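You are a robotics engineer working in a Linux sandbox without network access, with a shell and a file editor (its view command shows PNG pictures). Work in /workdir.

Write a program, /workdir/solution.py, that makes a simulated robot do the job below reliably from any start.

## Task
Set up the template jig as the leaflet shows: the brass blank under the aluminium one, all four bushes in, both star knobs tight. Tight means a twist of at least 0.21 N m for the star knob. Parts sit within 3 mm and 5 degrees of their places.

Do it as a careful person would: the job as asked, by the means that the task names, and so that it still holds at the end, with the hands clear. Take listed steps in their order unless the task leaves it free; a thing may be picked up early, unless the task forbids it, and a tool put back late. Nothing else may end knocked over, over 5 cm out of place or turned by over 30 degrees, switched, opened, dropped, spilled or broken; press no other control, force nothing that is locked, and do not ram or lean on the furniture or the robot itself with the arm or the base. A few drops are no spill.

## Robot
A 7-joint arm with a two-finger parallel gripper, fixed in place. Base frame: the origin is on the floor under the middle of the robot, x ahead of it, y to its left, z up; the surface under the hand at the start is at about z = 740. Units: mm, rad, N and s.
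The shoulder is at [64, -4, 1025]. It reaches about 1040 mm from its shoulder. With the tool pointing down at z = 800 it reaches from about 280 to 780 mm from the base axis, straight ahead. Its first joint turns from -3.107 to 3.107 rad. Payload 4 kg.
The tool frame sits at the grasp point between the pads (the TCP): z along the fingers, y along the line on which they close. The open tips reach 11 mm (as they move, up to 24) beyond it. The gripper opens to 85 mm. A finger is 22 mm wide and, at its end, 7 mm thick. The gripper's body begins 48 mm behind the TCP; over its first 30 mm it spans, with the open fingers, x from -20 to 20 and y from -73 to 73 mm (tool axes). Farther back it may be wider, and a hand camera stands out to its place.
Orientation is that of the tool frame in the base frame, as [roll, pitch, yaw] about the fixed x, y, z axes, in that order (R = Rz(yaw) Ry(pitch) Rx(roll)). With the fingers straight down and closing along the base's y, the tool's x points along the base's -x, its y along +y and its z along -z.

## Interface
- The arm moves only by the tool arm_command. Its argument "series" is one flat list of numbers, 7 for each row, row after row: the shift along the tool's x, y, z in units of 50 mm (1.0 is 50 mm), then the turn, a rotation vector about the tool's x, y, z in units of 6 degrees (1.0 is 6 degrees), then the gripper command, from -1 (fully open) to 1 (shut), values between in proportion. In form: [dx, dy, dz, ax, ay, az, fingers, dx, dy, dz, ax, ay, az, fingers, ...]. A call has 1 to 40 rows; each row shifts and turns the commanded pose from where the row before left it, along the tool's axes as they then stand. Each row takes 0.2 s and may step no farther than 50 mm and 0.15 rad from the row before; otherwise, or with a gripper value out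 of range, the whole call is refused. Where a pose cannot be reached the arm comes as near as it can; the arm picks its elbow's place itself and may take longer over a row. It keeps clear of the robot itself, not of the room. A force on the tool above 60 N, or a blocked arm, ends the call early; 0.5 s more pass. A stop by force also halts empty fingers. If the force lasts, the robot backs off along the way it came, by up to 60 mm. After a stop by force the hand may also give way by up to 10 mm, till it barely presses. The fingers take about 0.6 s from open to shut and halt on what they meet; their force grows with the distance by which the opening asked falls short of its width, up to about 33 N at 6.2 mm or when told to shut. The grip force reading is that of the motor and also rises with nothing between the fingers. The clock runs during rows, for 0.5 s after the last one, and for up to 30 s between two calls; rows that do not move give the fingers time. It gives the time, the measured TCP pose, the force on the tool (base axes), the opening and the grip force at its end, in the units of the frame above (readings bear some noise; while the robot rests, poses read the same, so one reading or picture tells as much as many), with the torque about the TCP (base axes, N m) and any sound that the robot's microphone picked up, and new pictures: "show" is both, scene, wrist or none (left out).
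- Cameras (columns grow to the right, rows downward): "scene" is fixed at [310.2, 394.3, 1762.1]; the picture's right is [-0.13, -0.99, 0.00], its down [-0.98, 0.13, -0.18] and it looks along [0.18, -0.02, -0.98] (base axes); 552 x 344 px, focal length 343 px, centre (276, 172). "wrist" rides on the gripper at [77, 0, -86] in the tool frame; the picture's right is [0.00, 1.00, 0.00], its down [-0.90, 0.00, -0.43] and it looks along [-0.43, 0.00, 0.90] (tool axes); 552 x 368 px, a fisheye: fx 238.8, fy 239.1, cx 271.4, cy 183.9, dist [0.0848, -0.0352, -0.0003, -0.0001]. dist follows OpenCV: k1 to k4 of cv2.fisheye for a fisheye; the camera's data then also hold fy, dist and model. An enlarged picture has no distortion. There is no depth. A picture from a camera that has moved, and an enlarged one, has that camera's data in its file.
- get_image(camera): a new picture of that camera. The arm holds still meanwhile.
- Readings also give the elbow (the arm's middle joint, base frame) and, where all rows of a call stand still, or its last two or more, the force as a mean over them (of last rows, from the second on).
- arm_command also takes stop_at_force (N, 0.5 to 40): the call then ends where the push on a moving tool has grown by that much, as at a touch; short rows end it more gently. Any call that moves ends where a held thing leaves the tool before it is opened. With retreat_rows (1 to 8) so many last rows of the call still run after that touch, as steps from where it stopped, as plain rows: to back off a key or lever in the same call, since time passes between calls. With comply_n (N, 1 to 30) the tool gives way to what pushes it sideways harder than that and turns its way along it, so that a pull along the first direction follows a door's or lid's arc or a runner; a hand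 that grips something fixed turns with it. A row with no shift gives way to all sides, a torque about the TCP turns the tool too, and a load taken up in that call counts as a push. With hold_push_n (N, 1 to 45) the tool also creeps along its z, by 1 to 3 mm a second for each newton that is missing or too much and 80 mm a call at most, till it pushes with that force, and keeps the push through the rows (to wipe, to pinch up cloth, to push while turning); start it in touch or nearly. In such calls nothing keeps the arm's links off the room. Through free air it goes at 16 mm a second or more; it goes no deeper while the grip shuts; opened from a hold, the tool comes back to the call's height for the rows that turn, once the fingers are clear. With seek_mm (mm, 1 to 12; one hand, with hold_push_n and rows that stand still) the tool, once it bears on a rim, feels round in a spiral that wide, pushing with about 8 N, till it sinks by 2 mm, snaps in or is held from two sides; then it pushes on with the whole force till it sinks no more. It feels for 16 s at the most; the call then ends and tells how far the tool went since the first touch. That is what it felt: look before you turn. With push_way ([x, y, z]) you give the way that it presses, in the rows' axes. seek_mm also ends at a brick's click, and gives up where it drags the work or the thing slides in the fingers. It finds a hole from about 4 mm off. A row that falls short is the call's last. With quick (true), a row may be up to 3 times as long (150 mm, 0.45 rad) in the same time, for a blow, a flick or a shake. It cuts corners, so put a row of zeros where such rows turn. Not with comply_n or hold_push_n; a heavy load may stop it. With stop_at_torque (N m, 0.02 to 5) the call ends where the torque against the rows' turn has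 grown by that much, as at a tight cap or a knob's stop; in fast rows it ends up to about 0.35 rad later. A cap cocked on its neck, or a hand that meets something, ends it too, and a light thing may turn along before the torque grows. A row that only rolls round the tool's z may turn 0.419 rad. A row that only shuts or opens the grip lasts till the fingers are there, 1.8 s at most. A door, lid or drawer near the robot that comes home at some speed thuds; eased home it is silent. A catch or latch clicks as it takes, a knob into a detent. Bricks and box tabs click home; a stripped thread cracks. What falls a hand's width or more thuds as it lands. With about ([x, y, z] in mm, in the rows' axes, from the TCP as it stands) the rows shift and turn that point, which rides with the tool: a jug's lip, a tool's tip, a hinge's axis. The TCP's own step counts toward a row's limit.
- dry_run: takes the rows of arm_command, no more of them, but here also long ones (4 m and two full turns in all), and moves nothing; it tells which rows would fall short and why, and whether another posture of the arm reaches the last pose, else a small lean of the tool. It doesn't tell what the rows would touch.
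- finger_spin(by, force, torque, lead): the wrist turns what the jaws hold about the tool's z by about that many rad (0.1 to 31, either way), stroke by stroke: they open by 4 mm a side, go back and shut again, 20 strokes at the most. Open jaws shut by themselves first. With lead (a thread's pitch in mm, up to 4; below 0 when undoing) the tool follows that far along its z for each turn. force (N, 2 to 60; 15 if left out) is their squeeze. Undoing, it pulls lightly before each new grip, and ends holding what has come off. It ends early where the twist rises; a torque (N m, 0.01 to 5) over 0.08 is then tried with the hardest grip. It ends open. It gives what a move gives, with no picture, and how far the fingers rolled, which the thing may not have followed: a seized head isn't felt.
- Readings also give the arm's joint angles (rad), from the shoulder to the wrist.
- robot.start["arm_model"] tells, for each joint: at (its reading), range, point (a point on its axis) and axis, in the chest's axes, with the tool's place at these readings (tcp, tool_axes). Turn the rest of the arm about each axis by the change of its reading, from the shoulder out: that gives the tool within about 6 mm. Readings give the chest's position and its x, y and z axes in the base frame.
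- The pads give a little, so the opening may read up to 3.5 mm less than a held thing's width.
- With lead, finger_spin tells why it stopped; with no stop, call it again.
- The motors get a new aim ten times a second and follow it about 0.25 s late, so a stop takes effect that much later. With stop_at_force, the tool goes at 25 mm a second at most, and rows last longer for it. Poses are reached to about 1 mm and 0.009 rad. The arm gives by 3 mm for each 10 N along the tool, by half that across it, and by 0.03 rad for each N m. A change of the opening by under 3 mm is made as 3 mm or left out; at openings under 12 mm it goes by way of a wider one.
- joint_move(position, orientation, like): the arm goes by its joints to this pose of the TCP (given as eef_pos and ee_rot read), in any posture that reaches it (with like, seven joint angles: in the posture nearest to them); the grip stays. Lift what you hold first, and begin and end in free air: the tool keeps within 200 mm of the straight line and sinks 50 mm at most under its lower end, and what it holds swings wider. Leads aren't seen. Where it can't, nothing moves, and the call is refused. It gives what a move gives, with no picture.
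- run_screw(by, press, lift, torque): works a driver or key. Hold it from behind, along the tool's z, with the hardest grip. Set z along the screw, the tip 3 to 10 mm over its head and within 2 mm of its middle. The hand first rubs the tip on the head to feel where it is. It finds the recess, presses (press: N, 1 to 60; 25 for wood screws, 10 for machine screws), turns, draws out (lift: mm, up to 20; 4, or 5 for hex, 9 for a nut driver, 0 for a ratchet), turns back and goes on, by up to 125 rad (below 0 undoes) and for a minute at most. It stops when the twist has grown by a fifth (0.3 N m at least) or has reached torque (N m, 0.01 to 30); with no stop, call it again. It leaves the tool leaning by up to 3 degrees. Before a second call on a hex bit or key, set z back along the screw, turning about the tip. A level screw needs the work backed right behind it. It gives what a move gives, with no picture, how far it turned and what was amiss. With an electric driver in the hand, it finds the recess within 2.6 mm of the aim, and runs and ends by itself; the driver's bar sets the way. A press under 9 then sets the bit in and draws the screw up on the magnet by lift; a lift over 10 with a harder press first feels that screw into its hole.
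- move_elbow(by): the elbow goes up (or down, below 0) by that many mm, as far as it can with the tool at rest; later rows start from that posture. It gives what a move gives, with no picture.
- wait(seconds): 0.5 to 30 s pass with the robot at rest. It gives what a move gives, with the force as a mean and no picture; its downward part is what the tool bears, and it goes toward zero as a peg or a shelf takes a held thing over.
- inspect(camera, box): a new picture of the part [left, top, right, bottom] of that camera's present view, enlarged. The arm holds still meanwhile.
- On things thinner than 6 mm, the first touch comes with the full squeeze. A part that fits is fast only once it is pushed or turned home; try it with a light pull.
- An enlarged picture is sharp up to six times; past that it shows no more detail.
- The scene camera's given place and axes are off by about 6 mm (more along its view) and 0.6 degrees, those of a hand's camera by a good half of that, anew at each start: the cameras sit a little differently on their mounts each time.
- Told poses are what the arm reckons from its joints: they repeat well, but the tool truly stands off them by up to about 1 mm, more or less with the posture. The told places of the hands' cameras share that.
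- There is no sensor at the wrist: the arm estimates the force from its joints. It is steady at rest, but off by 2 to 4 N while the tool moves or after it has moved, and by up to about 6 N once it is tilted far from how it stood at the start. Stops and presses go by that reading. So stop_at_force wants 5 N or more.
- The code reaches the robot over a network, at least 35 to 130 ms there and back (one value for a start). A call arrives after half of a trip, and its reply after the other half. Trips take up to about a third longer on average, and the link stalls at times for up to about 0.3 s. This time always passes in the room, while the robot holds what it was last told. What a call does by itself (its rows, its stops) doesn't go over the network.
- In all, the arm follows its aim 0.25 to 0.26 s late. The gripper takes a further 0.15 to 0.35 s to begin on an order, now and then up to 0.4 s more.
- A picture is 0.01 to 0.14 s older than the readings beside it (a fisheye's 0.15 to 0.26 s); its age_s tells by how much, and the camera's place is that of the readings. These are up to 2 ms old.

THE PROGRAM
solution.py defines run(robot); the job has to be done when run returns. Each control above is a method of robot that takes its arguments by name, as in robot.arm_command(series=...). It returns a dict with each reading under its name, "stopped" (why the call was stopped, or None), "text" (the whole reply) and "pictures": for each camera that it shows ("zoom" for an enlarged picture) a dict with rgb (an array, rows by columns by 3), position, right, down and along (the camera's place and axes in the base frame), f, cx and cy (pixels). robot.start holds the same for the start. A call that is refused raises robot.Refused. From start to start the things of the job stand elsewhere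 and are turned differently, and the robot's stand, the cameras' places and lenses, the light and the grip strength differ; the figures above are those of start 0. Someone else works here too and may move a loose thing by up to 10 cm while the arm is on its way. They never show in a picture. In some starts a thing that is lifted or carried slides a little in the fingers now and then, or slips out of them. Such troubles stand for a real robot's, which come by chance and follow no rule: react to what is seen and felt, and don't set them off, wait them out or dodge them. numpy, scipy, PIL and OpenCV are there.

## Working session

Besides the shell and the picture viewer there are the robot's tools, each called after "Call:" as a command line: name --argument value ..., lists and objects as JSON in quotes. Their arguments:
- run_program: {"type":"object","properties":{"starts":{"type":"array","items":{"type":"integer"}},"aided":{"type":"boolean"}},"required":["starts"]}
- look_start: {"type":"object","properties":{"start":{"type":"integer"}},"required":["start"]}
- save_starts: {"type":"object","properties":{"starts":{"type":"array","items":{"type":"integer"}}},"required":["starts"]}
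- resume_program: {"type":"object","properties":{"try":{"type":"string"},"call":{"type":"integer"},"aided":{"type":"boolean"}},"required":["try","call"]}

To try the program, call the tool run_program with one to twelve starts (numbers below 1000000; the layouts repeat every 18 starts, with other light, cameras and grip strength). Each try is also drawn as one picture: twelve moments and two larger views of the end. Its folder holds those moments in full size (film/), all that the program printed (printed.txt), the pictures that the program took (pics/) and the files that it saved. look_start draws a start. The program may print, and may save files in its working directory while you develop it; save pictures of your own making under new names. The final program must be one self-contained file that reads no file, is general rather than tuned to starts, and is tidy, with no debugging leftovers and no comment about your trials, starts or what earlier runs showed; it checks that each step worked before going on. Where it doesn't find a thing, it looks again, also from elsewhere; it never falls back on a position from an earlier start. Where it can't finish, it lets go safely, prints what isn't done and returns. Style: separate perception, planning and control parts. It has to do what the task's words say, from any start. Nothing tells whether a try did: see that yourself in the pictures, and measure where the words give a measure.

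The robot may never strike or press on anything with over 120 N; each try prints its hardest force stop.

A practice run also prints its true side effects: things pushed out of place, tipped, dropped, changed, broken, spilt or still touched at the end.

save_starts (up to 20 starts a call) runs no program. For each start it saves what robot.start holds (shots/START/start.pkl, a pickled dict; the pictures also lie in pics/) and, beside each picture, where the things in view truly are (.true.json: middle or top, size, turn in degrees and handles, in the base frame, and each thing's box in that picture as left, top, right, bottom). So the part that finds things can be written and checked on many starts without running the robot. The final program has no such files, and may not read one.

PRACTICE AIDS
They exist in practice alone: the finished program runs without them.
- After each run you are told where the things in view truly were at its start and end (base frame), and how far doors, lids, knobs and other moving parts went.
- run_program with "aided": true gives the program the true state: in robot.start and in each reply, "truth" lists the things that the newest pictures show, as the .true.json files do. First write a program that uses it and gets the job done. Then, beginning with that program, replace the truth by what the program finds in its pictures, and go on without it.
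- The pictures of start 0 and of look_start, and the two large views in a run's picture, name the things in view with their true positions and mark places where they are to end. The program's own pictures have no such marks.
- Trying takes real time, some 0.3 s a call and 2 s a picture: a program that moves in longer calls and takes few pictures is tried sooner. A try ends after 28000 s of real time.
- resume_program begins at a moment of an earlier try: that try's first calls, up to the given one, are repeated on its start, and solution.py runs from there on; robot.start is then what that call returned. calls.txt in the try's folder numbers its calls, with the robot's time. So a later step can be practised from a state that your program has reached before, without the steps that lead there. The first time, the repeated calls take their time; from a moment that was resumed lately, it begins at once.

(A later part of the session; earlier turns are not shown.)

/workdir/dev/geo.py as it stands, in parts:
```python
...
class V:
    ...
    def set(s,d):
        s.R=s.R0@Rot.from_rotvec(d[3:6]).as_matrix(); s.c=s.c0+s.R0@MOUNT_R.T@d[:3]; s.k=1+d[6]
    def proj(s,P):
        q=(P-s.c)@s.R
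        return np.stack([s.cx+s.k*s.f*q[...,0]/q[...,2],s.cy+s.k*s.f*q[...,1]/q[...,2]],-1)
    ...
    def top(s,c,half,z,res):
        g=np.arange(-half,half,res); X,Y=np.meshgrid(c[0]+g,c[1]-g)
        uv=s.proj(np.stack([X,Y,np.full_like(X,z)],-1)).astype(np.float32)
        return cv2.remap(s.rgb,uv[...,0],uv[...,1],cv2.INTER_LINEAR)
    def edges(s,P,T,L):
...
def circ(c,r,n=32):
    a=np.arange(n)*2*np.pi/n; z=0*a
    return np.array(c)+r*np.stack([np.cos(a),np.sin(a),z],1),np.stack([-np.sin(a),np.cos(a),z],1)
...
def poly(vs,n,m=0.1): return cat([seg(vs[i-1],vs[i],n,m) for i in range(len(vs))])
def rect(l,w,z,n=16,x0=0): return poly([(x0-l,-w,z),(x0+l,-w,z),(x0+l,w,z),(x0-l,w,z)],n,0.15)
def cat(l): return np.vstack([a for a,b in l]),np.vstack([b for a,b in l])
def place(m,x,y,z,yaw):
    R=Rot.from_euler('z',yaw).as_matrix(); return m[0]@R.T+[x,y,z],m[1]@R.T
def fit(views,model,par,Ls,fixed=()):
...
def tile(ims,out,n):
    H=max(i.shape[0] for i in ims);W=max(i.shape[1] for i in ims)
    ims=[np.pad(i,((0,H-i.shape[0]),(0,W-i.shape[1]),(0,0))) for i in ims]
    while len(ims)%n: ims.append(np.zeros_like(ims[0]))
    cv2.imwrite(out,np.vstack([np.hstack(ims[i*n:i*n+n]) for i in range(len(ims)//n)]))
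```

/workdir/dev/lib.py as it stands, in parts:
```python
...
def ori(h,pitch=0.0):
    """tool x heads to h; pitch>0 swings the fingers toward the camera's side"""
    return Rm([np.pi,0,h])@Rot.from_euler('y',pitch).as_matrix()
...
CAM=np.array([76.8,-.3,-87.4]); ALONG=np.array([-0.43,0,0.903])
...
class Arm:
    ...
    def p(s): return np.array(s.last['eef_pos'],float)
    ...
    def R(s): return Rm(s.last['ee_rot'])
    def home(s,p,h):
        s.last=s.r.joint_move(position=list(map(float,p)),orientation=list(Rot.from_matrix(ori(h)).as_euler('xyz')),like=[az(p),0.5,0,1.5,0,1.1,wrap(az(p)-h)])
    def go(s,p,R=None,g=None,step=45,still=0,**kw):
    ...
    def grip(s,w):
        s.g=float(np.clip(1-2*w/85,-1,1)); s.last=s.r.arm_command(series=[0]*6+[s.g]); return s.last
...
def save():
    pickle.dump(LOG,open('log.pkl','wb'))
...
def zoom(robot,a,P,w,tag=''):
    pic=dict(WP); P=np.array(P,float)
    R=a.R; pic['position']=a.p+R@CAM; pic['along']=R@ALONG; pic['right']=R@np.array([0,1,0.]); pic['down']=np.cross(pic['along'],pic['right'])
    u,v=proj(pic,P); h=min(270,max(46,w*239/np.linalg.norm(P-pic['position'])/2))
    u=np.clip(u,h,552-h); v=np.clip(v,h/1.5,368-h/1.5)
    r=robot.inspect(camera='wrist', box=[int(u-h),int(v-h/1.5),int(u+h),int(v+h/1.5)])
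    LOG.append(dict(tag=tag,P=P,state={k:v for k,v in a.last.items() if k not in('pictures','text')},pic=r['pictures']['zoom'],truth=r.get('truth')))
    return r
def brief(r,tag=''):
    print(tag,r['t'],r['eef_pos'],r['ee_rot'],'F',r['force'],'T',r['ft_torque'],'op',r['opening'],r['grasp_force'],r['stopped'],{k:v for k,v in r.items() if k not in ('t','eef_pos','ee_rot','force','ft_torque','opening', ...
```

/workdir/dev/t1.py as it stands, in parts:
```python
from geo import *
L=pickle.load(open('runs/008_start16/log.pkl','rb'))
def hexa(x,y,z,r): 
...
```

View /workdir/dev/a.png

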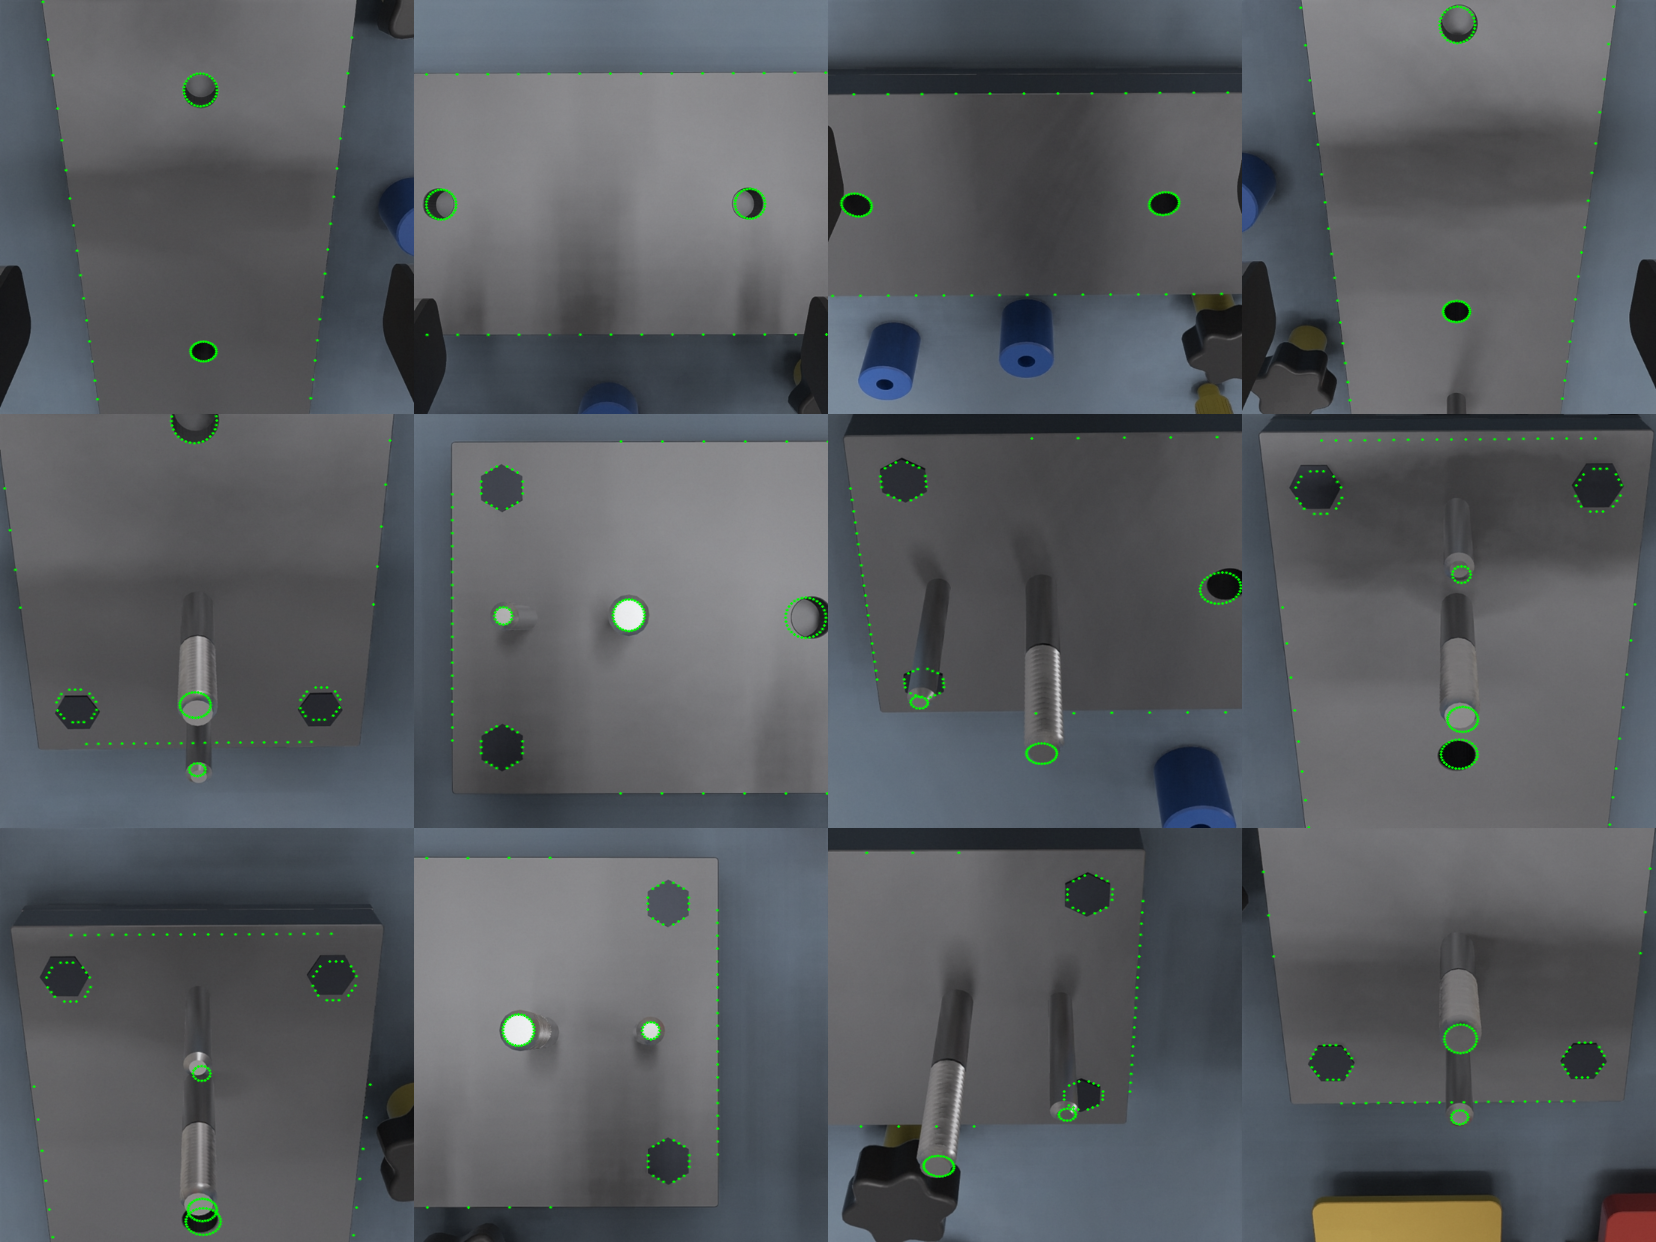

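```bash
cd /workdir; cat > dev/t2.py <<'E'
from geo import *
L=pickle.load(open('runs/008_start16/log.pkl','rb'))
def hexa(x,y,z,r): 
    a=np.arange(6)*np.pi/3+np.pi/2
    return poly(np.stack([x+r*np.cos(a),y+r*np.sin(a),z+0*a],1),3,0.25)
def base(p,v=None):
    m=[rect(p['l'],p['w'],0,30)]
    for s in(-1,1):
        m+=[circ((s*p['a'],0,0),p['r']),circ((s*p['s'],0,p['hs']),p['rs']),circ((s*p['g'],0,p['hg']),p['rg'],16)]
        m+=[hexa(s*p['hx'],t*p['hy'],p['hz'],p['hr']) for t in(-1,1)]
    return place(cat(m),500,260,752,np.pi/2)
G=dict(l=145,w=45,a=53,r=5.2,s=100,hs=47,rs=3,g=126,hg=35,rg=1.8,hx=132,hy=33,hz=0.3,hr=6.1)
vs=[V(e,'cam') for e in L[:12]]
D=np.zeros((12,7))
def single(v,d,Ls):
    for l in Ls:
        v.set(d); P,T=base(G); q,n,ok=v.edges(P,T,l)
        def res(x):
            v.set(np.r_[x,0]); return np.r_[((v.proj(P)-q)*n).sum(1)[ok],x[:3]/5,x[3:]*100]
        d=np.r_[least_squares(res,d[:6],loss='soft_l1',f_scale=max(0.5,l/4),x_scale=[1,1,1,.005,.005,.005]).x,0]
    v.set(d); r=res(d[:6])[:-6]; return d,np.mean(abs(r)<1),np.median(abs(r))
rng=np.random.default_rng(0)
for i,v in enumerate(vs):
    c=[single(v,np.r_[rng.normal(size=3)*2.5,0,0,0,0],[25,16,10,6,4,3]) for k in range(12)]
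    D[i],a,b=max(c,key=lambda t:t[1]); print(i,D[i,:3],(D[i,3:6]*1000),round(a,2),round(b,2))
keys=[k for k in G if k!='s']
for it in range(3):
    obs=[]
    for v,d in zip(vs,D): v.set(d); obs.append(v.edges(*base(G),3))
    def res(x):
        g=dict(G); g.update(zip(keys,x)); P=base(g)[0]; out=[]
        for v,d,(q,n,ok) in zip(vs,x[len(keys):].reshape(-1,6),obs):
            v.set(np.r_[d,0]); out+=[((v.proj(P)-q)*n).sum(1)[ok],d[:3]/10,d[3:]*50]
        return np.concatenate(out)
    x=least_squares(res,np.r_[[G[k] for k in keys],D[:,:6].ravel()],loss='cauchy',f_scale=0.5,x_scale='jac',max_nfev=15).x
    G.update(zip(keys,x)); D[:,:6]=x[len(keys):].reshape(-1,6)
    print({k:round(float(G[k]),2) for k in G},np.median(abs(res(x))))
for v,d in zip(vs,D): v.set(d)
pickle.dump([(v.R,v.c) for v in vs],open('dev/pnp.pkl','wb'))
for mode in['cam','tool','mix']:
    us=[V(e,mode) for e in L[:12]]
    def res(x):
        out=[]
        for u,v in zip(us,vs):
            u.set(np.r_[x[:6],0]); Rw=Rot.from_rotvec(x[9:12]).as_matrix(); P=u.e['P']
            # where the aim point appears, and the turn
            a=(P-v.c)@v.R; b=(Rw@(P-[500,260,752])+[500,260,752]+x[6:9]-u.c)@u.R
            out.append(np.r_[v.R@(a-b),Rot.from_matrix((Rw@v.R)@u.R.T).as_rotvec()*100])
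        return np.array(out)
    x=least_squares(lambda x:res(x).ravel(),np.zeros(12)).x
    print(mode,x[:3],x[3:6]*1000,x[6:9],x[9:]*1000,'rms',res(x).std(0))
    if mode=='cam': print(res(x))
E
python3 dev/t2.py
```

```text
0 [-3.02  0.45  7.26] [5.4  3.09 6.75] 0.97 0.48
1 [-4.78 -0.43  6.32] [2.25 1.24 3.58] 0.91 0.31
2 [-3.09 -1.7   8.25] [0.52 1.46 3.97] 0.99 0.32
3 [-11.83  -1.59   7.09] [ 7.78 -0.54  0.71] 0.96 0.14
4 [-3.01  0.23  6.53] [9.58 5.51 4.63] 0.93 0.21
5 [-4.97 -1.69  5.62] [ 3.67 -1.8   6.46] 0.88 0.34
6 [ -2.02   9.64 -13.56] [ 47.83 -33.81   5.6 ] 0.88 0.32
7 [-2.81 -1.36  7.09] [10.89  0.97  1.93] 0.93 0.28
8 [-3.98  0.91  6.61] [4.41 3.19 4.92] 0.96 0.15
9 [-3.95 -0.9   6.61] [0.4  3.68 2.7 ] 0.94 0.26
10 [-6.39 -2.74 -0.75] [4.66 6.66 0.29] 0.85 0.37
11 [-2.67 -0.83  6.81] [ 9.   -0.16  3.85] 0.96 0.23
{'l': 145.21, 'w': 45.05, 'a': 53.09, 'r': 5.22, 's': 100.0, 'hs': 46.96, 'rs': 3.01, 'g': 126.08, 'hg': 34.85, 'rg': 1.81, 'hx': 132.31, 'hy': 33.21, 'hz': 0.79, 'hr': 6.15} 0.1951276702204653
{'l': 145.43, 'w': 45.1, 'a': 53.13, 'r': 5.22, 's': 100.0, 'hs': 46.73, 'rs': 3.02, 'g': 126.21, 'hg': 34.68, 'rg': 1.82, 'hx': 132.48, 'hy': 33.27, 'hz': 0.77, 'hr': 6.18} 0.17872185221921144
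{'l': 145.42, 'w': 45.1, 'a': 53.14, 'r': 5.23, 's': 100.0, 'hs': 46.71, 'rs': 3.02, 'g': 126.21, 'hg': 34.65, 'rg': 1.82, 'hx': 132.47, 'hy': 33.27, 'hz': 0.76, 'hr': 6.18} 0.17341524452687487
cam [-1.87 -1.6   2.46] [-2.76  5.32 -5.17] [0.07 0.48 2.83] [-5.08  3.57 11.06] rms [2.33 2.65 4.35 0.97 1.5  0.43]
[[  1.29  -0.02   2.21  -1.19   1.34   0.03]
 [ -0.09  -0.01   1.35   0.17   0.1    0.28]
 [  0.18  -1.86   2.98  -0.58  -0.04   0.14]
 [  0.85   7.74   2.36   0.67   0.98   0.28]
 [  2.78   0.34   2.45  -0.89   0.82   0.16]
 [  1.34  -2.03   1.17   0.75  -0.32  -0.08]
 [ -6.49   2.35 -12.33   1.96  -4.79  -1.28]
 [  1.57  -2.27   2.9    0.81   0.43   0.29]
 [  0.57  -0.97   0.9   -1.08   0.52   0.13]
 [ -1.89   0.18   0.35  -0.78  -0.02   0.34]
 [  1.76  -1.53  -5.92  -1.28   0.28   0.44]
 [ -1.2   -1.64   1.31  -0.1    0.41   0.03]]
tool [-1.68 -1.41  3.23] [-3.03  6.12 -6.59] [0.9  0.93 2.19] [-5.    3.81 13.43] rms [2.54 2.82 4.35 1.03 1.46 0.46]
mix [-1.69 -1.46  3.1 ] [-2.84  6.46 -7.75] [0.9  0.86 2.29] [-5.45  3.55 13.59] rms [2.56 2.84 4.33 0.98 1.5  0.43]
```

```bash
cd /workdir; sed -i 's/np.r_\[rng.normal(size=3)\*2.5,0,0,0,0\],\[25,16,10,6,4,3\]/np.r_[rng.normal(size=3)*1.2+[-3.5,-.5,6.8],.004,.002,.004,0],[12,8,6,4,3]/; s/x\[:3\]\/5,x\[3:\]\*100\]/(x[:3]-[-3.5,-.5,6.8])\/1,(x[3:]-.003)*300]/; s/d\[:3\]\/10,d\[3:\]\*50/(d[:3]-[-3.5,-.5,6.8])\/5,(d[3:]-.003)*100/' dev/t2.py; python3 dev/t2.py
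```

```text
0 [-3.    0.42  7.26] [5.33 3.24 6.71] 0.94 0.45
1 [-4.6  -0.63  6.37] [1.26 2.59 3.23] 0.95 0.31
2 [-3.16 -1.75  8.  ] [1.63 1.64 3.86] 0.99 0.34
3 [-5.99 -2.14  7.26] [4.75 2.57 1.72] 0.91 0.11
4 [-3.04  0.21  6.56] [9.69 5.66 4.39] 0.9 0.2
5 [-4.96 -1.73  5.64] [ 3.55 -1.55  6.35] 0.88 0.37
6 [-5.23  0.07  8.36] [ 2.1  18.61  1.76] 0.93 0.22
7 [-2.79 -1.37  7.04] [11.    0.98  1.83] 0.93 0.25
8 [-3.94  0.93  6.63] [4.16 2.93 4.44] 0.97 0.14
9 [-4.01 -0.89  6.6 ] [0.81 3.59 2.74] 0.92 0.3
10 [-3.56 -0.33  6.25] [7.48 1.26 2.43] 0.9 0.26
11 [-2.69 -0.91  6.8 ] [9.13 0.24 3.81] 0.94 0.24
{'l': 145.18, 'w': 45.01, 'a': 53.14, 'r': 5.21, 's': 100.0, 'hs': 46.83, 'rs': 3.01, 'g': 126.07, 'hg': 34.77, 'rg': 1.81, 'hx': 132.29, 'hy': 33.16, 'hz': 0.79, 'hr': 6.14} 0.18201030586707168
{'l': 145.21, 'w': 45.01, 'a': 53.15, 'r': 5.21, 's': 100.0, 'hs': 46.72, 'rs': 3.01, 'g': 126.1, 'hg': 34.66, 'rg': 1.82, 'hx': 132.29, 'hy': 33.18, 'hz': 0.8, 'hr': 6.16} 0.168535857282646
{'l': 145.21, 'w': 44.99, 'a': 53.15, 'r': 5.23, 's': 100.0, 'hs': 46.69, 'rs': 3.01, 'g': 126.1, 'hg': 34.63, 'rg': 1.82, 'hx': 132.29, 'hy': 33.16, 'hz': 0.82, 'hr': 6.16} 0.16477471352542694
cam [-3.11 -0.3   4.99] [5.27 1.6  4.88] [1.3  0.07 2.05] [ 1.28 -2.52 -2.69] rms [0.57 1.59 0.51 0.43 0.19 0.2 ]
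[[-0.29  0.02  0.18  0.29  0.02 -0.33]
 [ 0.2  -0.16 -0.18  0.36  0.01 -0.09]
 [-0.89 -1.37  0.21  0.12 -0.06 -0.17]
 [ 0.31  2.8   0.11 -0.12 -0.17  0.13]
 [-0.3   0.69 -0.25  0.35  0.13 -0.14]
 [ 0.17 -2.12 -0.99  0.86 -0.13 -0.45]
 [ 1.41  3.43  1.28 -0.75  0.53  0.29]
 [-0.41 -1.44  0.29  0.55 -0.08 -0.  ]
 [ 0.53 -0.84 -0.34  0.41 -0.18 -0.19]
 [-0.05 -0.13 -0.41 -0.34  0.18 -0.04]
 [-0.55  0.21 -0.04 -0.3  -0.07  0.09]
 [-0.14 -1.06  0.08 -0.05 -0.08 -0.28]]
tool [-2.89 -0.09  5.75] [4.86 2.25 3.54] [2.13 0.53 1.44] [ 1.41 -2.19 -0.36] rms [0.41 1.76 0.43 0.38 0.24 0.16]
mix [-2.9  -0.13  5.66] [5.02 2.53 2.44] [2.14 0.45 1.51] [ 0.96 -2.45 -0.26] rms [0.38 1.81 0.46 0.44 0.19 0.2 ]
```

```bash
cd /workdir; cat dev/lib.py > solution.py; cat >> solution.py <<'E'
def run(robot):
    a=Arm(robot)
    a.home([450,250,950],0)
    def view(P,h,ang,d,w,tag,pitch=0,twice=False):
        R=ori(h,pitch); P=np.array(P,float)
        c=P+d*np.array([np.sin(ang)*np.cos(h),np.sin(ang)*np.sin(h),np.cos(ang)])
        p=c-R@CAM
        if p[2]<825: p[2]=825
        r=a.go(p,R,still=0 if twice else 3)
        if r['stopped'] or len(r)>15: brief(r,tag)
        zoom(robot,a,P,w,tag)
        if twice:
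            a.last=robot.wait(seconds=1); zoom(robot,a,P,w,tag+'2')
    for P,w,tag in [([500,360,760],120,'endA'),([500,160,760],120,'endB')]:
        for h,ang,pitch,d in [(-1.57,0.5,0,180),(-0.8,0.4,0,180),(0,0,0.44,180),(0,.4,0,180),(0.8,0.4,0,180),(1.57,0.5,0,180),(1.57,0.4,0,260),(1.57,0,0.44,200),(2.3,0.4,0,180)]:
            view(P,h,ang,d,w,tag,pitch,twice=(tag=='endA' and d==180 and h in(-0.8,1.57,0)))
    save()
E
```

```text
(no output)
```

Call:
run_program --starts '[16]'

```text
start 16: the program ran to its end; ended at 64 s after 45 calls; force stops 0; side effects: none; picture: runs/009_start16/film.png
truly, at the start (base frame, mm): locating pin middle [541.0, 522.0, 766.0], turned -90.0 degrees; locating pin middle [541.0, 478.0, 766.0], turned -90.0 degrees; brown backing board middle [658.0, 190.0, 755.0], turned -90.0 degrees; brass blank middle [486.0, 5.0, 753.0], turned -90.0 degrees; long aluminium blank middle [658.0, 5.0, 753.0], turned -90.0 degrees; red drill template middle [572.0, 5.0, 756.0], turned -90.0 degrees; large drill bush middle [343.0, 496.0, 749.0], turned 140.0 degrees; small drill bush middle [339.0, 407.0, 749.0], turned 116.0 degrees; small drill bush middle [372.0, 171.0, 749.0], turned 98.0 degrees; large drill bush middle [643.0, 448.0, 749.0], turned 4.0 degrees; blue heel spacer middle [409.0, 313.0, 750.0], turned 155.0 degrees; strap clamp middle [714.0, 518.0, 745.0], turned -172.0 degrees; blue heel spacer middle [424.0, 255.0, 750.0], turned -146.0 degrees; strap clamp middle [546.0, 589.0, 745.0], turned -150.0 degrees; star knob middle [437.0, 178.0, 754.0], turned -79.0 degrees; star knob middle [634.0, 347.0, 754.0], turned 72.0 degrees
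truly, at the end (base frame, mm): locating pin middle [541.0, 522.0, 766.0], turned -90.0 degrees; locating pin middle [541.0, 478.0, 766.0], turned -90.0 degrees; brown backing board middle [658.0, 190.0, 755.0], turned -90.0 degrees; brass blank middle [486.0, 5.0, 753.0], turned -90.0 degrees; long aluminium blank middle [658.0, 5.0, 753.0], turned -90.0 degrees; red drill template middle [572.0, 5.0, 756.0], turned -90.0 degrees; large drill bush middle [343.0, 496.0, 749.0], turned 140.0 degrees; small drill bush middle [339.0, 407.0, 749.0], turned 116.0 degrees; small drill bush middle [372.0, 171.0, 749.0], turned 98.0 degrees; large drill bush middle [643.0, 448.0, 749.0], turned 4.0 degrees; blue heel spacer middle [409.0, 313.0, 750.0], turned 155.0 degrees; strap clamp middle [714.0, 518.0, 745.0], turned -172.0 degrees; blue heel spacer middle [424.0, 255.0, 750.0], turned -146.0 degrees; strap clamp middle [546.0, 589.0, 745.0], turned -150.0 degrees; star knob middle [437.0, 178.0, 754.0], turned -79.0 degrees; star knob middle [634.0, 347.0, 754.0], turned 72.0 degrees
endA 12.0 [500.6, 349.8, 829.9] [3.138, -0.003, -1.569] F [-0.4, 0.0, 2.4] T [-0.19, -0.09, -0.06] op 85.1 0.1 None {'mean force': [-0.23, 0.12, 2.39]}
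endA 25.8 [495.5, 354.8, 837.9] [3.14, 0.002, 0.797] F [0.5, -1.5, 2.4] T [0.06, -0.01, 0.06] op 85.1 0.1 None {'mean force': [0.32, -1.21, 2.04]}
endA 31.2 [499.8, 384.0, 912.5] [3.141, 0.0, 1.572] F [0.3, -0.4, 2.1] T [-0.04, -0.08, 0.01] op 85.1 0.0 None {'mean force': [0.04, -0.61, 2.38]}
endA 33.4 [500.4, 327.7, 847.5] [-3.135, -0.438, 1.567] F [1.0, 0.2, 1.9] T [-0.21, 0.1, 0.14] op 85.1 0.2 None {'mean force': [0.94, 0.26, 1.93]}
endA 36.5 [504.4, 354.9, 838.6] [3.135, 0.0, 2.3] F [-0.5, -0.6, 1.7] T [-0.23, -0.3, 0.0] op 85.1 0.0 None {'mean force': [-0.27, -0.61, 1.72]}
endB 43.4 [499.9, 150.2, 830.0] [-3.141, 0.002, -1.565] F [-0.2, -0.4, 1.3] T [-0.23, -0.16, 0.17] op 85.1 0.0 None {'mean force': [-0.31, -0.25, 1.13]}
endB 46.0 [495.3, 165.1, 838.9] [3.14, 0.003, -0.804] F [0.5, -2.1, 1.6] T [0.34, -0.19, 0.14] op 85.1 0.2 None {'mean force': [0.46, -1.78, 1.57]}
endB 49.1 [467.8, 159.8, 827.6] [3.138, -0.44, -0.002] F [0.3, -1.0, 1.7] T [0.07, 0.03, 0.15] op 85.1 0.1 None {'mean force': [0.11, -0.91, 1.52]}
endB 51.3 [493.2, 159.4, 838.6] [-3.14, -0.002, 0.005] F [1.7, 0.2, 1.4] T [-0.24, 0.05, -0.07] op 85.1 0.0 None {'mean force': [1.13, 0.34, 1.83]}
endB 53.9 [495.6, 155.5, 838.5] [3.138, 0.0, 0.801] F [0.2, -0.3, 0.6] T [-0.21, -0.02, 0.08] op 85.1 0.1 None {'mean force': [0.11, -0.24, 0.98]}
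endB 56.4 [500.5, 170.3, 830.4] [3.141, 0.0, 1.566] F [0.9, -1.1, 2.4] T [-0.12, -0.05, -0.09] op 85.1 0.1 None {'mean force': [0.54, -0.95, 1.99]}
endB 58.1 [500.8, 183.2, 912.3] [-3.138, -0.004, 1.573] F [-0.1, -0.6, 2.6] T [-0.02, -0.13, 0.12] op 85.1 0.1 None {'mean force': [-0.23, -0.7, 3.05]}
endB 60.3 [499.7, 128.1, 848.2] [-3.138, -0.435, 1.564] F [1.1, 0.2, 1.0] T [0.05, 0.07, 0.26] op 85.1 0.1 None {'mean force': [0.91, -0.22, 1.29]}
endB 63.4 [504.7, 154.8, 838.7] [3.138, -0.001, 2.301] F [0.6, 0.3, 1.4] T [-0.44, -0.09, 0.07] op 85.1 0.1 None {'mean force': [0.49, 0.06, 1.58]}
```

```bash
cd /workdir; sed -i "s/008_start16/009_start16/; s/L\[:12\]/L/g; s/np.zeros((12,7))/np.zeros((len(L),7))/; s/print(i,D/print(i,v.e['tag'],D/; s/for it in range(3)/for it in range(1)/; s/for k in range(12)/for k in range(6)/; s/G=dict.*/G=dict(l=145,w=45,a=53,r=5.2,s=100,hs=46.7,rs=3,g=126,hg=34.7,rg=1.8,hx=132.2,hy=33.1,hz=0.8,hr=6.15)/" dev/t2.py; python3 dev/t2.py
```

```text
0 endA [-2.81  0.22  7.6 ] [4.6  5.33 5.89] 0.91 0.27
1 endA [-2.28 -0.18  7.13] [1.64 3.46 5.89] 0.9 0.24
2 endA2 [-3.07 -0.08  7.58] [1.74 3.7  5.17] 0.89 0.18
3 endA [-3.15 -0.8   6.86] [-3.07 -0.76  8.33] 0.95 0.17
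4 endA2 [-4.79 -0.67  6.72] [0.21 0.83 3.89] 0.97 0.16
5 endA [-4.13 -1.58  6.69] [ 3.26 -0.27  1.7 ] 0.97 0.23
6 endA2 [-3.03 -0.45  7.29] [ 2.51 -1.36  3.6 ] 0.98 0.24
7 endA [-2.61 -1.2   6.95] [ 4.98 -1.56  2.82] 0.98 0.24
8 endA [-2.23 -1.93  7.44] [ 8.82 -0.28  2.76] 1.0 0.15
9 endA2 [-1.57 -1.62  6.99] [ 8.36 -0.16  2.55] 1.0 0.21
10 endA [-1.58 -1.55  6.17] [ 7.23 -0.01  2.63] 1.0 0.2
11 endA [-3.33 -1.47  7.04] [ 7.22 -1.18  3.64] 1.0 0.18
12 endA [-1.08 -1.33  6.88] [9.03 2.37 3.71] 1.0 0.13
13 endB [-2.88  0.59  6.9 ] [4.58 5.   5.85] 0.99 0.15
14 endB [-3.31 -0.61  7.3 ] [2.89 3.49 4.26] 0.97 0.15
15 endB [-4.39 -1.28  6.61] [0.65 1.48 4.03] 0.95 0.14
16 endB [-3.07 -1.31  7.6 ] [3.1  3.29 3.68] 0.97 0.14
17 endB [-2.22 -1.85  7.48] [3.46 1.27 2.39] 0.96 0.24
18 endB [-1.67 -1.51  7.54] [7.98 0.21 2.77] 0.89 0.31
19 endB [-1.28 -1.33  6.99] [5.61 0.27 3.1 ] 0.94 0.12
20 endB [-3.07 -1.23  7.14] [5.78 0.02 3.27] 0.94 0.26
21 endB [-1.29 -0.65  7.46] [7.52 0.86 3.14] 0.92 0.23
{'l': 144.95, 'w': 44.96, 'a': 52.84, 'r': 5.34, 's': 100.0, 'hs': 46.65, 'rs': 3.01, 'g': 126.04, 'hg': 34.53, 'rg': 1.81, 'hx': 132.09, 'hy': 33.12, 'hz': 0.71, 'hr': 6.15} 0.15551109030200091
cam [-1.98 -0.53  3.34] [4.82 2.12 5.23] [ 1.43 -0.75  3.87] [-0.99 -3.22 -1.04] rms [0.3  0.3  0.33 0.14 0.13 0.11]
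[[-0.2   0.03  0.42 -0.17  0.   -0.05]
 [-0.61  0.7  -0.29 -0.11  0.01 -0.05]
 [ 0.03  0.23  0.18 -0.1  -0.   -0.02]
 [-0.6  -0.    0.04  0.13  0.49 -0.45]
 [ 0.37  0.39  0.56 -0.06  0.15  0.02]
 [ 0.82 -0.7  -0.63 -0.02 -0.14  0.11]
 [-0.15  0.25 -0.02  0.06 -0.08 -0.09]
 [-0.18  0.3  -0.15 -0.07  0.02 -0.01]
 [ 0.28  0.45  0.64 -0.06  0.    0.02]
 [-0.06 -0.13  0.17 -0.14  0.01  0.05]
 [ 0.07 -0.17 -0.7  -0.15 -0.01  0.03]
 [ 0.09 -0.    0.04 -0.04  0.    0.06]
 [ 0.13  0.1  -0.01 -0.11 -0.02  0.02]
 [ 0.31 -0.27 -0.46  0.32 -0.01 -0.08]
 [-0.07 -0.38 -0.15  0.17 -0.13  0.03]
 [ 0.21 -0.16  0.07  0.08  0.1   0.03]
 [-0.01  0.08  0.1   0.05 -0.15  0.08]
 [ 0.   -0.12 -0.09  0.09 -0.05  0.14]
 [-0.03 -0.28  0.37  0.31 -0.04  0.04]
 [ 0.01 -0.19 -0.19  0.03 -0.06  0.07]
 [-0.19 -0.11 -0.05  0.13 -0.1   0.08]
 [-0.23 -0.04  0.16  0.14  0.01 -0.01]]
tool [-2.01 -0.2   4.36] [4.21 1.81 6.23] [ 2.28 -0.4   2.99] [-0.19 -2.4  -1.1 ] rms [0.24 0.24 0.23 0.14 0.14 0.1 ]
mix [-2.08 -0.23  4.35] [4.83 1.94 5.35] [ 2.35 -0.49  2.97] [-0.65 -3.19 -1.2 ] rms [0.21 0.24 0.24 0.14 0.13 0.11]
```

```bash
cd /workdir; cat > dev/t3.py <<'E'
from geo import *
L=pickle.load(open('runs/008_start16/log.pkl','rb'))
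CAL=dict(tx=-2.0,ty=-.2,tz=4.4,rx=.0042,ry=.0018,rz=.0062)
def get(tag,k=None): 
    vs=[V(e,'tool') for e in L if e['tag']==tag]
    for v in vs: v.set(np.array(list(CAL.values())+[0]))
    return vs if k is None else vs[k:k+1]
def rnd(p,v): return place(cat([circ((0,0,0),p['R'],48),circ((0,0,0),p['r'],32)]),p['x'],p['y'],p['z'],0)
F=list(CAL)
ims=[]
for tag,R,r,z in[('large',9.5,3.3,758),('small',8,2,758),('spacer',11,3.5,760)]:
    vs=get(tag); P=vs[0].e['P']
    print(tag);par=fit(vs,rnd,dict(CAL,x=P[0]+2,y=P[1],z=z,R=R,r=r),[25,12],fixed=F+['R','r']);par=fit(vs,rnd,par,[6,3],fixed=F)
    ims.append(vs[0].top([par['x'],par['y']],20,par['z'],0.1))
def plate(p,v):
    m=[rect(p['l'],p['w'],0,20)]+[circ((s*p[a],0,0),p['r'+a]) for a in 'abc' if a in p for s in(-1,1)]
    return place(cat(m),p['x'],p['y'],p['z'],p['yaw'])
for tag,z,ex in[('templ',760,dict(b=34,rb=6.7,c=11,rc=5.2)),('brass',755,{}),('board',758,{})]:
    vs=get(tag,0); P=vs[0].e['P']
    print(tag);par=fit(vs,plate,dict(CAL,x=P[0]+2,y=P[1],z=z,yaw=np.pi/2,l=75,w=28,a=53,ra=5.3,**ex),[10,6,3,2],fixed=F+['l'])
def clamp(p,v): return place(cat([rect(p['l'],p['w'],0,20),circ((p['a'],0,0),p['ra']),circ((p['b'],0,0),p['rb'])]),p['x'],p['y'],p['z'],p['yaw'])
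vs=get('clamp',1)
for yaw in(np.radians(30),np.radians(-150)):
  par=fit(vs,clamp,dict(CAL,x=548,y=589,z=750,yaw=yaw,l=37,w=11,a=2,ra=4.8,b=28,rb=3.8),[20,12,6,3],fixed=F+['l'])
ims.append(vs[0].top([par['x'],par['y']],40,par['z'],0.2))
vs=get('knob'); ims.append(vs[0].top([439,178],20,769,0.1))
vs=get('pins'); ims.append(vs[0].top([543,500],50,789,0.25)); ims.append(vs[0].top([543,500],50,760,0.25));ims.append(vs[1].top([543,500],50,760,0.25))
tile([i[...,::-1] for i in ims],'dev/a.png',4)
E
python3 dev/t3.py
```

```text
large
{'x': 343.78, 'y': 497.14, 'z': 755.51}
 med px [1.44, 2.06]
{'x': 343.73, 'y': 497.37, 'z': 755.46, 'R': 9.55, 'r': 3.11}
 med px [0.18, 1.06]
small
{'x': 372.91, 'y': 170.71, 'z': 755.8}
 med px [3.18, 1.03]
{'x': 372.89, 'y': 170.62, 'z': 755.69, 'R': 8.03, 'r': 1.93}
 med px [0.41, 0.29]
spacer
{'x': 410.2, 'y': 313.55, 'z': 758.61}
 med px [3.67, 1.42]
{'x': 410.39, 'y': 313.54, 'z': 758.86, 'R': 10.75, 'r': 3.36}
 med px [0.53, 1.03]
templ
{'x': 573.18, 'y': 4.9, 'z': 759.89, 'yaw': 1.5691, 'w': 27.92, 'a': 53.01, 'ra': 5.4828, 'b': 34.06, 'rb': 6.8741, 'c': 10.56, 'rc': 4.9993}
 med px [0.11]
brass
{'x': 486.93, 'y': 4.54, 'z': 754.31, 'yaw': 1.5696, 'w': 27.89, 'a': 53.09, 'ra': 5.5252}
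 med px [0.07]
board
{'x': 659.3, 'y': 189.82, 'z': 757.85, 'yaw': 1.5687, 'w': 27.95, 'a': 53.0, 'ra': 5.4156}
 med px [0.09]
{'x': 548.23, 'y': 589.18, 'z': 749.56, 'yaw': 0.5241, 'w': 11.08, 'a': 0.08, 'ra': 4.7306, 'b': 28.0, 'rb': 3.8}
 med px [0.05]
{'x': 548.23, 'y': 589.18, 'z': 749.55, 'yaw': -2.6178, 'w': 11.08, 'a': -0.08, 'ra': 4.7275, 'b': 26.24, 'rb': 3.8765}
 med px [0.07]
```

View /workdir/dev/a.png

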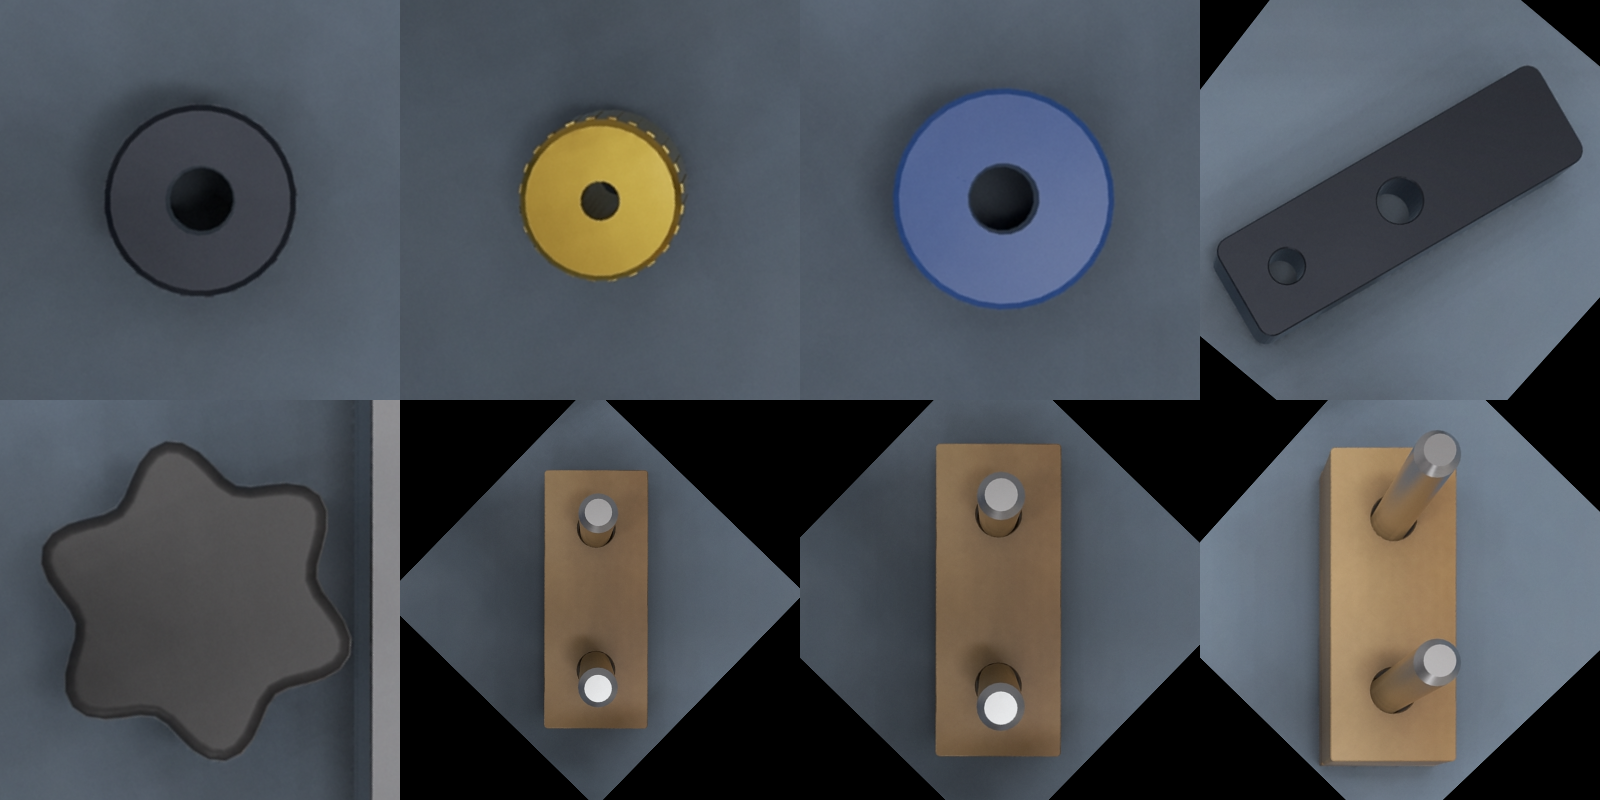

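```bash
cd /workdir; cat > dev/exp1.py <<'E'
def tip(w): return 11+np.sqrt(57.15**2-(w/2-5.1)**2)-43.2
def B(s,z=0): return np.array([502.0,259.6+s,755+z])
def short(r,tag): print(tag,r['t'],r['eef_pos'],'F',r.get('mean force',r['force']),'op',r['opening'],r['stopped'] or '',r.get('sound',''),[k for k in r if 'reach' in k] or '')
def job(robot,a,name,src,h0,w,depth,dst,h1,wz,pitch=0,knob=False):
    """src, dst: middle of the part's top"""
    src=np.array(src,float)+[1.3,0,0]
    R=ori(h0,pitch); off=-R[:,2]*tip(w)+[0,0,-depth]
    a.go(src+off+[0,0,70],R,g=1-2*min(85,w+14)/85,still=2); zoom(robot,a,src,wz,name+' pre')
    a.go(src+off+[0,0,10],R); r=a.go(src+off,R,step=3,stop_at_force=10); short(r,name+' down')
    r=a.grip(0); short(r,'  grip')
    a.go(src+off+[0,0,70],R,still=2); zoom(robot,a,src+[0,0,60],wz,name+' hand')
    R=ori(h1,pitch); off=-R[:,2]*tip(w)+[0,0,-depth]
    a.go([*(dst+off)[:2],a.p[2]+10],R)
    hov=42 if w>50 else 36
    r=a.go(dst+off+[0,0,hov],R,still=2); r=a.go(dst+off+[0,0,hov],R,still=2); zoom(robot,a,dst+[0,0,10],wz,name+' over')
    print('  aim',dst+off,a.p)
    r=a.go(dst+off+[0,0,-2],R,step=2,stop_at_force=7); short(r,'  insert')
    print('  top z',a.p[2]-off[2])
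    r=a.last=robot.wait(seconds=0.5); short(r,'  wait')
    if knob:
        for i in range(3):
            r=a.last=robot.finger_spin(by=31,lead=1.25,torque=0.3,force=20); print(r['text'])
            if a.p[2]<0: break
            if 'twist' in r['text']: break
        a.g=1-2*r['opening']/85
    else: a.grip(w+8)
    a.go(a.p+[0,0,70],R,still=2); zoom(robot,a,dst,wz,name+' done')
def run(robot):
    a=Arm(robot); H=np.pi/2
    a.home([450,250,950],0)
    try:
        job(robot,a,'pin1',[541,478,789],H,10,16,B(53,33),H,70)
        job(robot,a,'pin2',[541,522,789],H,10,16,B(-53,33),H,70,0.2)
        job(robot,a,'board',[658,190,758],H,56,6,B(0,6),H,170)
        job(robot,a,'brass',[486,5,755],H,56,7,B(0,9),H,170)
        job(robot,a,'alu',[658,5,755],H,56,7,B(0,12),H,170)
        job(robot,a,'templ',[572,5,760],H,56,10,B(0,20),H,170)
        job(robot,a,'large',[343,496,758],H,19,8,B(34,30),H,50)
        job(robot,a,'small',[372,171,758],0,16,8,B(11,30),H,50)
        job(robot,a,'small',[339,407,758],H,16,8,B(-11,30),H,50)
        job(robot,a,'large',[643,448,758],H,19,8,B(-34,30),H,50,0.25)
        job(robot,a,'spacer',[409,313,760],H,22,14,B(126,20),H,60)
        job(robot,a,'spacer',[424,255,760],H,22,14,B(-126,20),H,60)
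        job(robot,a,'clamp',[546,589,750],np.radians(30),22,8,B(0-100,30),H,100,0.3)
        job(robot,a,'knob',[437,178,769],np.radians(-79+120),29,12,B(-100,30+29),H,60,knob=True)
    finally: save()
E
cat dev/lib.py dev/exp1.py > solution.py
```

```text
(no output)
```

Call:
run_program --starts '[16]'

```text
start 16: the program ran to its end; ended at 491 s after 227 calls; force stops 0; side effects: none; picture: runs/010_start16/film.png
truly, at the start (base frame, mm): locating pin middle [541.0, 522.0, 766.0], turned -90.0 degrees; locating pin middle [541.0, 478.0, 766.0], turned -90.0 degrees; brown backing board middle [658.0, 190.0, 755.0], turned -90.0 degrees; brass blank middle [486.0, 5.0, 753.0], turned -90.0 degrees; long aluminium blank middle [658.0, 5.0, 753.0], turned -90.0 degrees; red drill template middle [572.0, 5.0, 756.0], turned -90.0 degrees; large drill bush middle [343.0, 496.0, 749.0], turned 140.0 degrees; small drill bush middle [339.0, 407.0, 749.0], turned 116.0 degrees; small drill bush middle [372.0, 171.0, 749.0], turned 98.0 degrees; large drill bush middle [643.0, 448.0, 749.0], turned 4.0 degrees; blue heel spacer middle [409.0, 313.0, 750.0], turned 155.0 degrees; strap clamp middle [714.0, 518.0, 745.0], turned -172.0 degrees; blue heel spacer middle [424.0, 255.0, 750.0], turned -146.0 degrees; strap clamp middle [546.0, 589.0, 745.0], turned -150.0 degrees; star knob middle [437.0, 178.0, 754.0], turned -79.0 degrees; star knob middle [634.0, 347.0, 754.0], turned 72.0 degrees
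truly, at the end (base frame, mm): locating pin middle [501.0, 207.0, 767.0], turned -89.0 degrees; locating pin middle [501.0, 313.0, 767.0], turned -89.0 degrees; brown backing board middle [501.0, 260.0, 759.0], turned -90.0 degrees; long aluminium blank middle [501.0, 260.0, 766.0], turned -90.0 degrees; red drill template middle [501.0, 259.0, 772.0], turned -90.0 degrees; large drill bush middle [501.0, 293.0, 777.0], turned 140.0 degrees; small drill bush middle [501.0, 248.0, 777.0], turned 124.0 degrees; small drill bush middle [501.0, 270.0, 777.0], turned -169.0 degrees; large drill bush middle [641.0, 499.0, 749.0], turned 4.0 degrees; blue heel spacer middle [501.0, 386.0, 766.0], turned 156.0 degrees; strap clamp middle [714.0, 518.0, 745.0], turned -172.0 degrees; strap clamp middle [501.0, 161.0, 781.0], turned -90.0 degrees; star knob middle [501.0, 160.0, 801.0], turned -57.0 degrees; star knob middle [634.0, 347.0, 754.0], turned 72.0 degrees; brass thumb nut middle [569.0, -130.0, 746.0], turned 0.0 degrees; template jig leaflet middle [840.0, 179.0, 873.0], turned -90.0 degrees
 as was asked; the commanded pose now lies on the row's line, as far along as the tool got  
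  top z 775.7553652487766
  wait 265.9 [502.4, 133.3, 786.4] F [0.28, -0.06, 2.76] op 22.1   
clamp down 274.4 [540.3, 585.7, 765.9] F [-0.7, 0.0, 1.7] op 36.1   
  grip 275.6 [540.7, 585.8, 766.7] F [-1.57, -0.87, 2.39] op 22.1   
  aim [502.   152.32 800.54] [502.1 152.1 836.5]
  insert 287.1 [502.4, 152.2, 802.7] F [-0.1, -0.9, 2.3] op 22.1 stopped in row 19: the force on the tool changed by as much as was asked; the commanded pose now lies on the row's line, as far along as the tool got  
  top z 787.1560811609834
  wait 288.2 [502.4, 152.2, 802.7] F [-0.04, -0.87, 2.07] op 22.1   
knob down 296.3 [438.3, 177.7, 781.4] F [1.0, -1.1, 2.8] op 42.8   
  grip 298.1 [438.4, 177.8, 781.5] F [0.85, 0.04, 2.07] op 29.7   
  aim [502.   159.6  826.17] [502.3 159.5 861.4]
  insert 308.1 [502.2, 160.1, 835.4] F [1.1, -0.1, 2.8] op 29.7 stopped in row 16: the force on the tool changed by as much as was asked; the commanded pose now lies on the row's line, as far along as the tool got  
  top z 823.2283537582944
  wait 309.2 [502.2, 160.1, 835.4] F [1.12, -0.13, 2.79] op 29.7   
t: 374.1
eef_pos: [502.8, 159.4, 832.5]
ee_rot: [-3.131, 0.016, 2.96]
force: [-0.1, -0.5, 2.8]
mean force: [-0.24, -0.54, 2.58]
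ft_torque: [-0.24, 0.0, 0.14]
opening: 44.4
grasp_force: 0.0
joint angles: [0.941, 0.803, 0.965, 1.759, -0.764, 0.993, -3.004]
elbow: [247.0, 243.1, 1312.9]
chest position: [-0.2, -0.1, 1024.9]
chest axes: [[1.0, 0.0, 0.0], [0.0, 1.0, 0.0], [0.0, 0.0, 1.0]]
fingers rolled: 17.453
strokes: 6
t: 447.0
eef_pos: [501.9, 159.5, 830.7]
ee_rot: [-3.138, -0.005, 2.969]
force: [-0.6, 0.6, 1.8]
mean force: [-0.54, 0.58, 1.87]
ft_torque: [-0.3, 0.04, 0.08]
opening: 44.4
grasp_force: 0.0
joint angles: [0.906, 0.794, 0.92, 1.747, -0.742, 0.997, -3.011]
elbow: [254.1, 234.0, 1315.8]
chest position: [-0.2, -0.1, 1024.9]
chest axes: [[1.0, 0.0, 0.0], [0.0, 1.0, 0.0], [0.0, 0.0, 1.0]]
fingers rolled: 15.708
strokes: 6
t: 486.1
eef_pos: [502.3, 159.8, 830.5]
ee_rot: [3.131, -0.001, -0.995]
force: [0.3, -0.5, 0.2]
mean force: [0.09, -0.15, 0.29]
ft_torque: [-0.23, 0.06, 0.12]
opening: 44.4
grasp_force: 0.1
joint angles: [0.546, 0.649, 0.305, 1.726, -0.246, 0.815, -1.122]
elbow: [281.1, 128.1, 1358.9]
chest position: [-0.2, -0.1, 1024.9]
chest axes: [[1.0, 0.0, 0.0], [0.0, 1.0, 0.0], [0.0, 0.0, 1.0]]
fingers rolled: 4.712
strokes: 4
stopped: the twist at the wrist rose to the torque asked for
```

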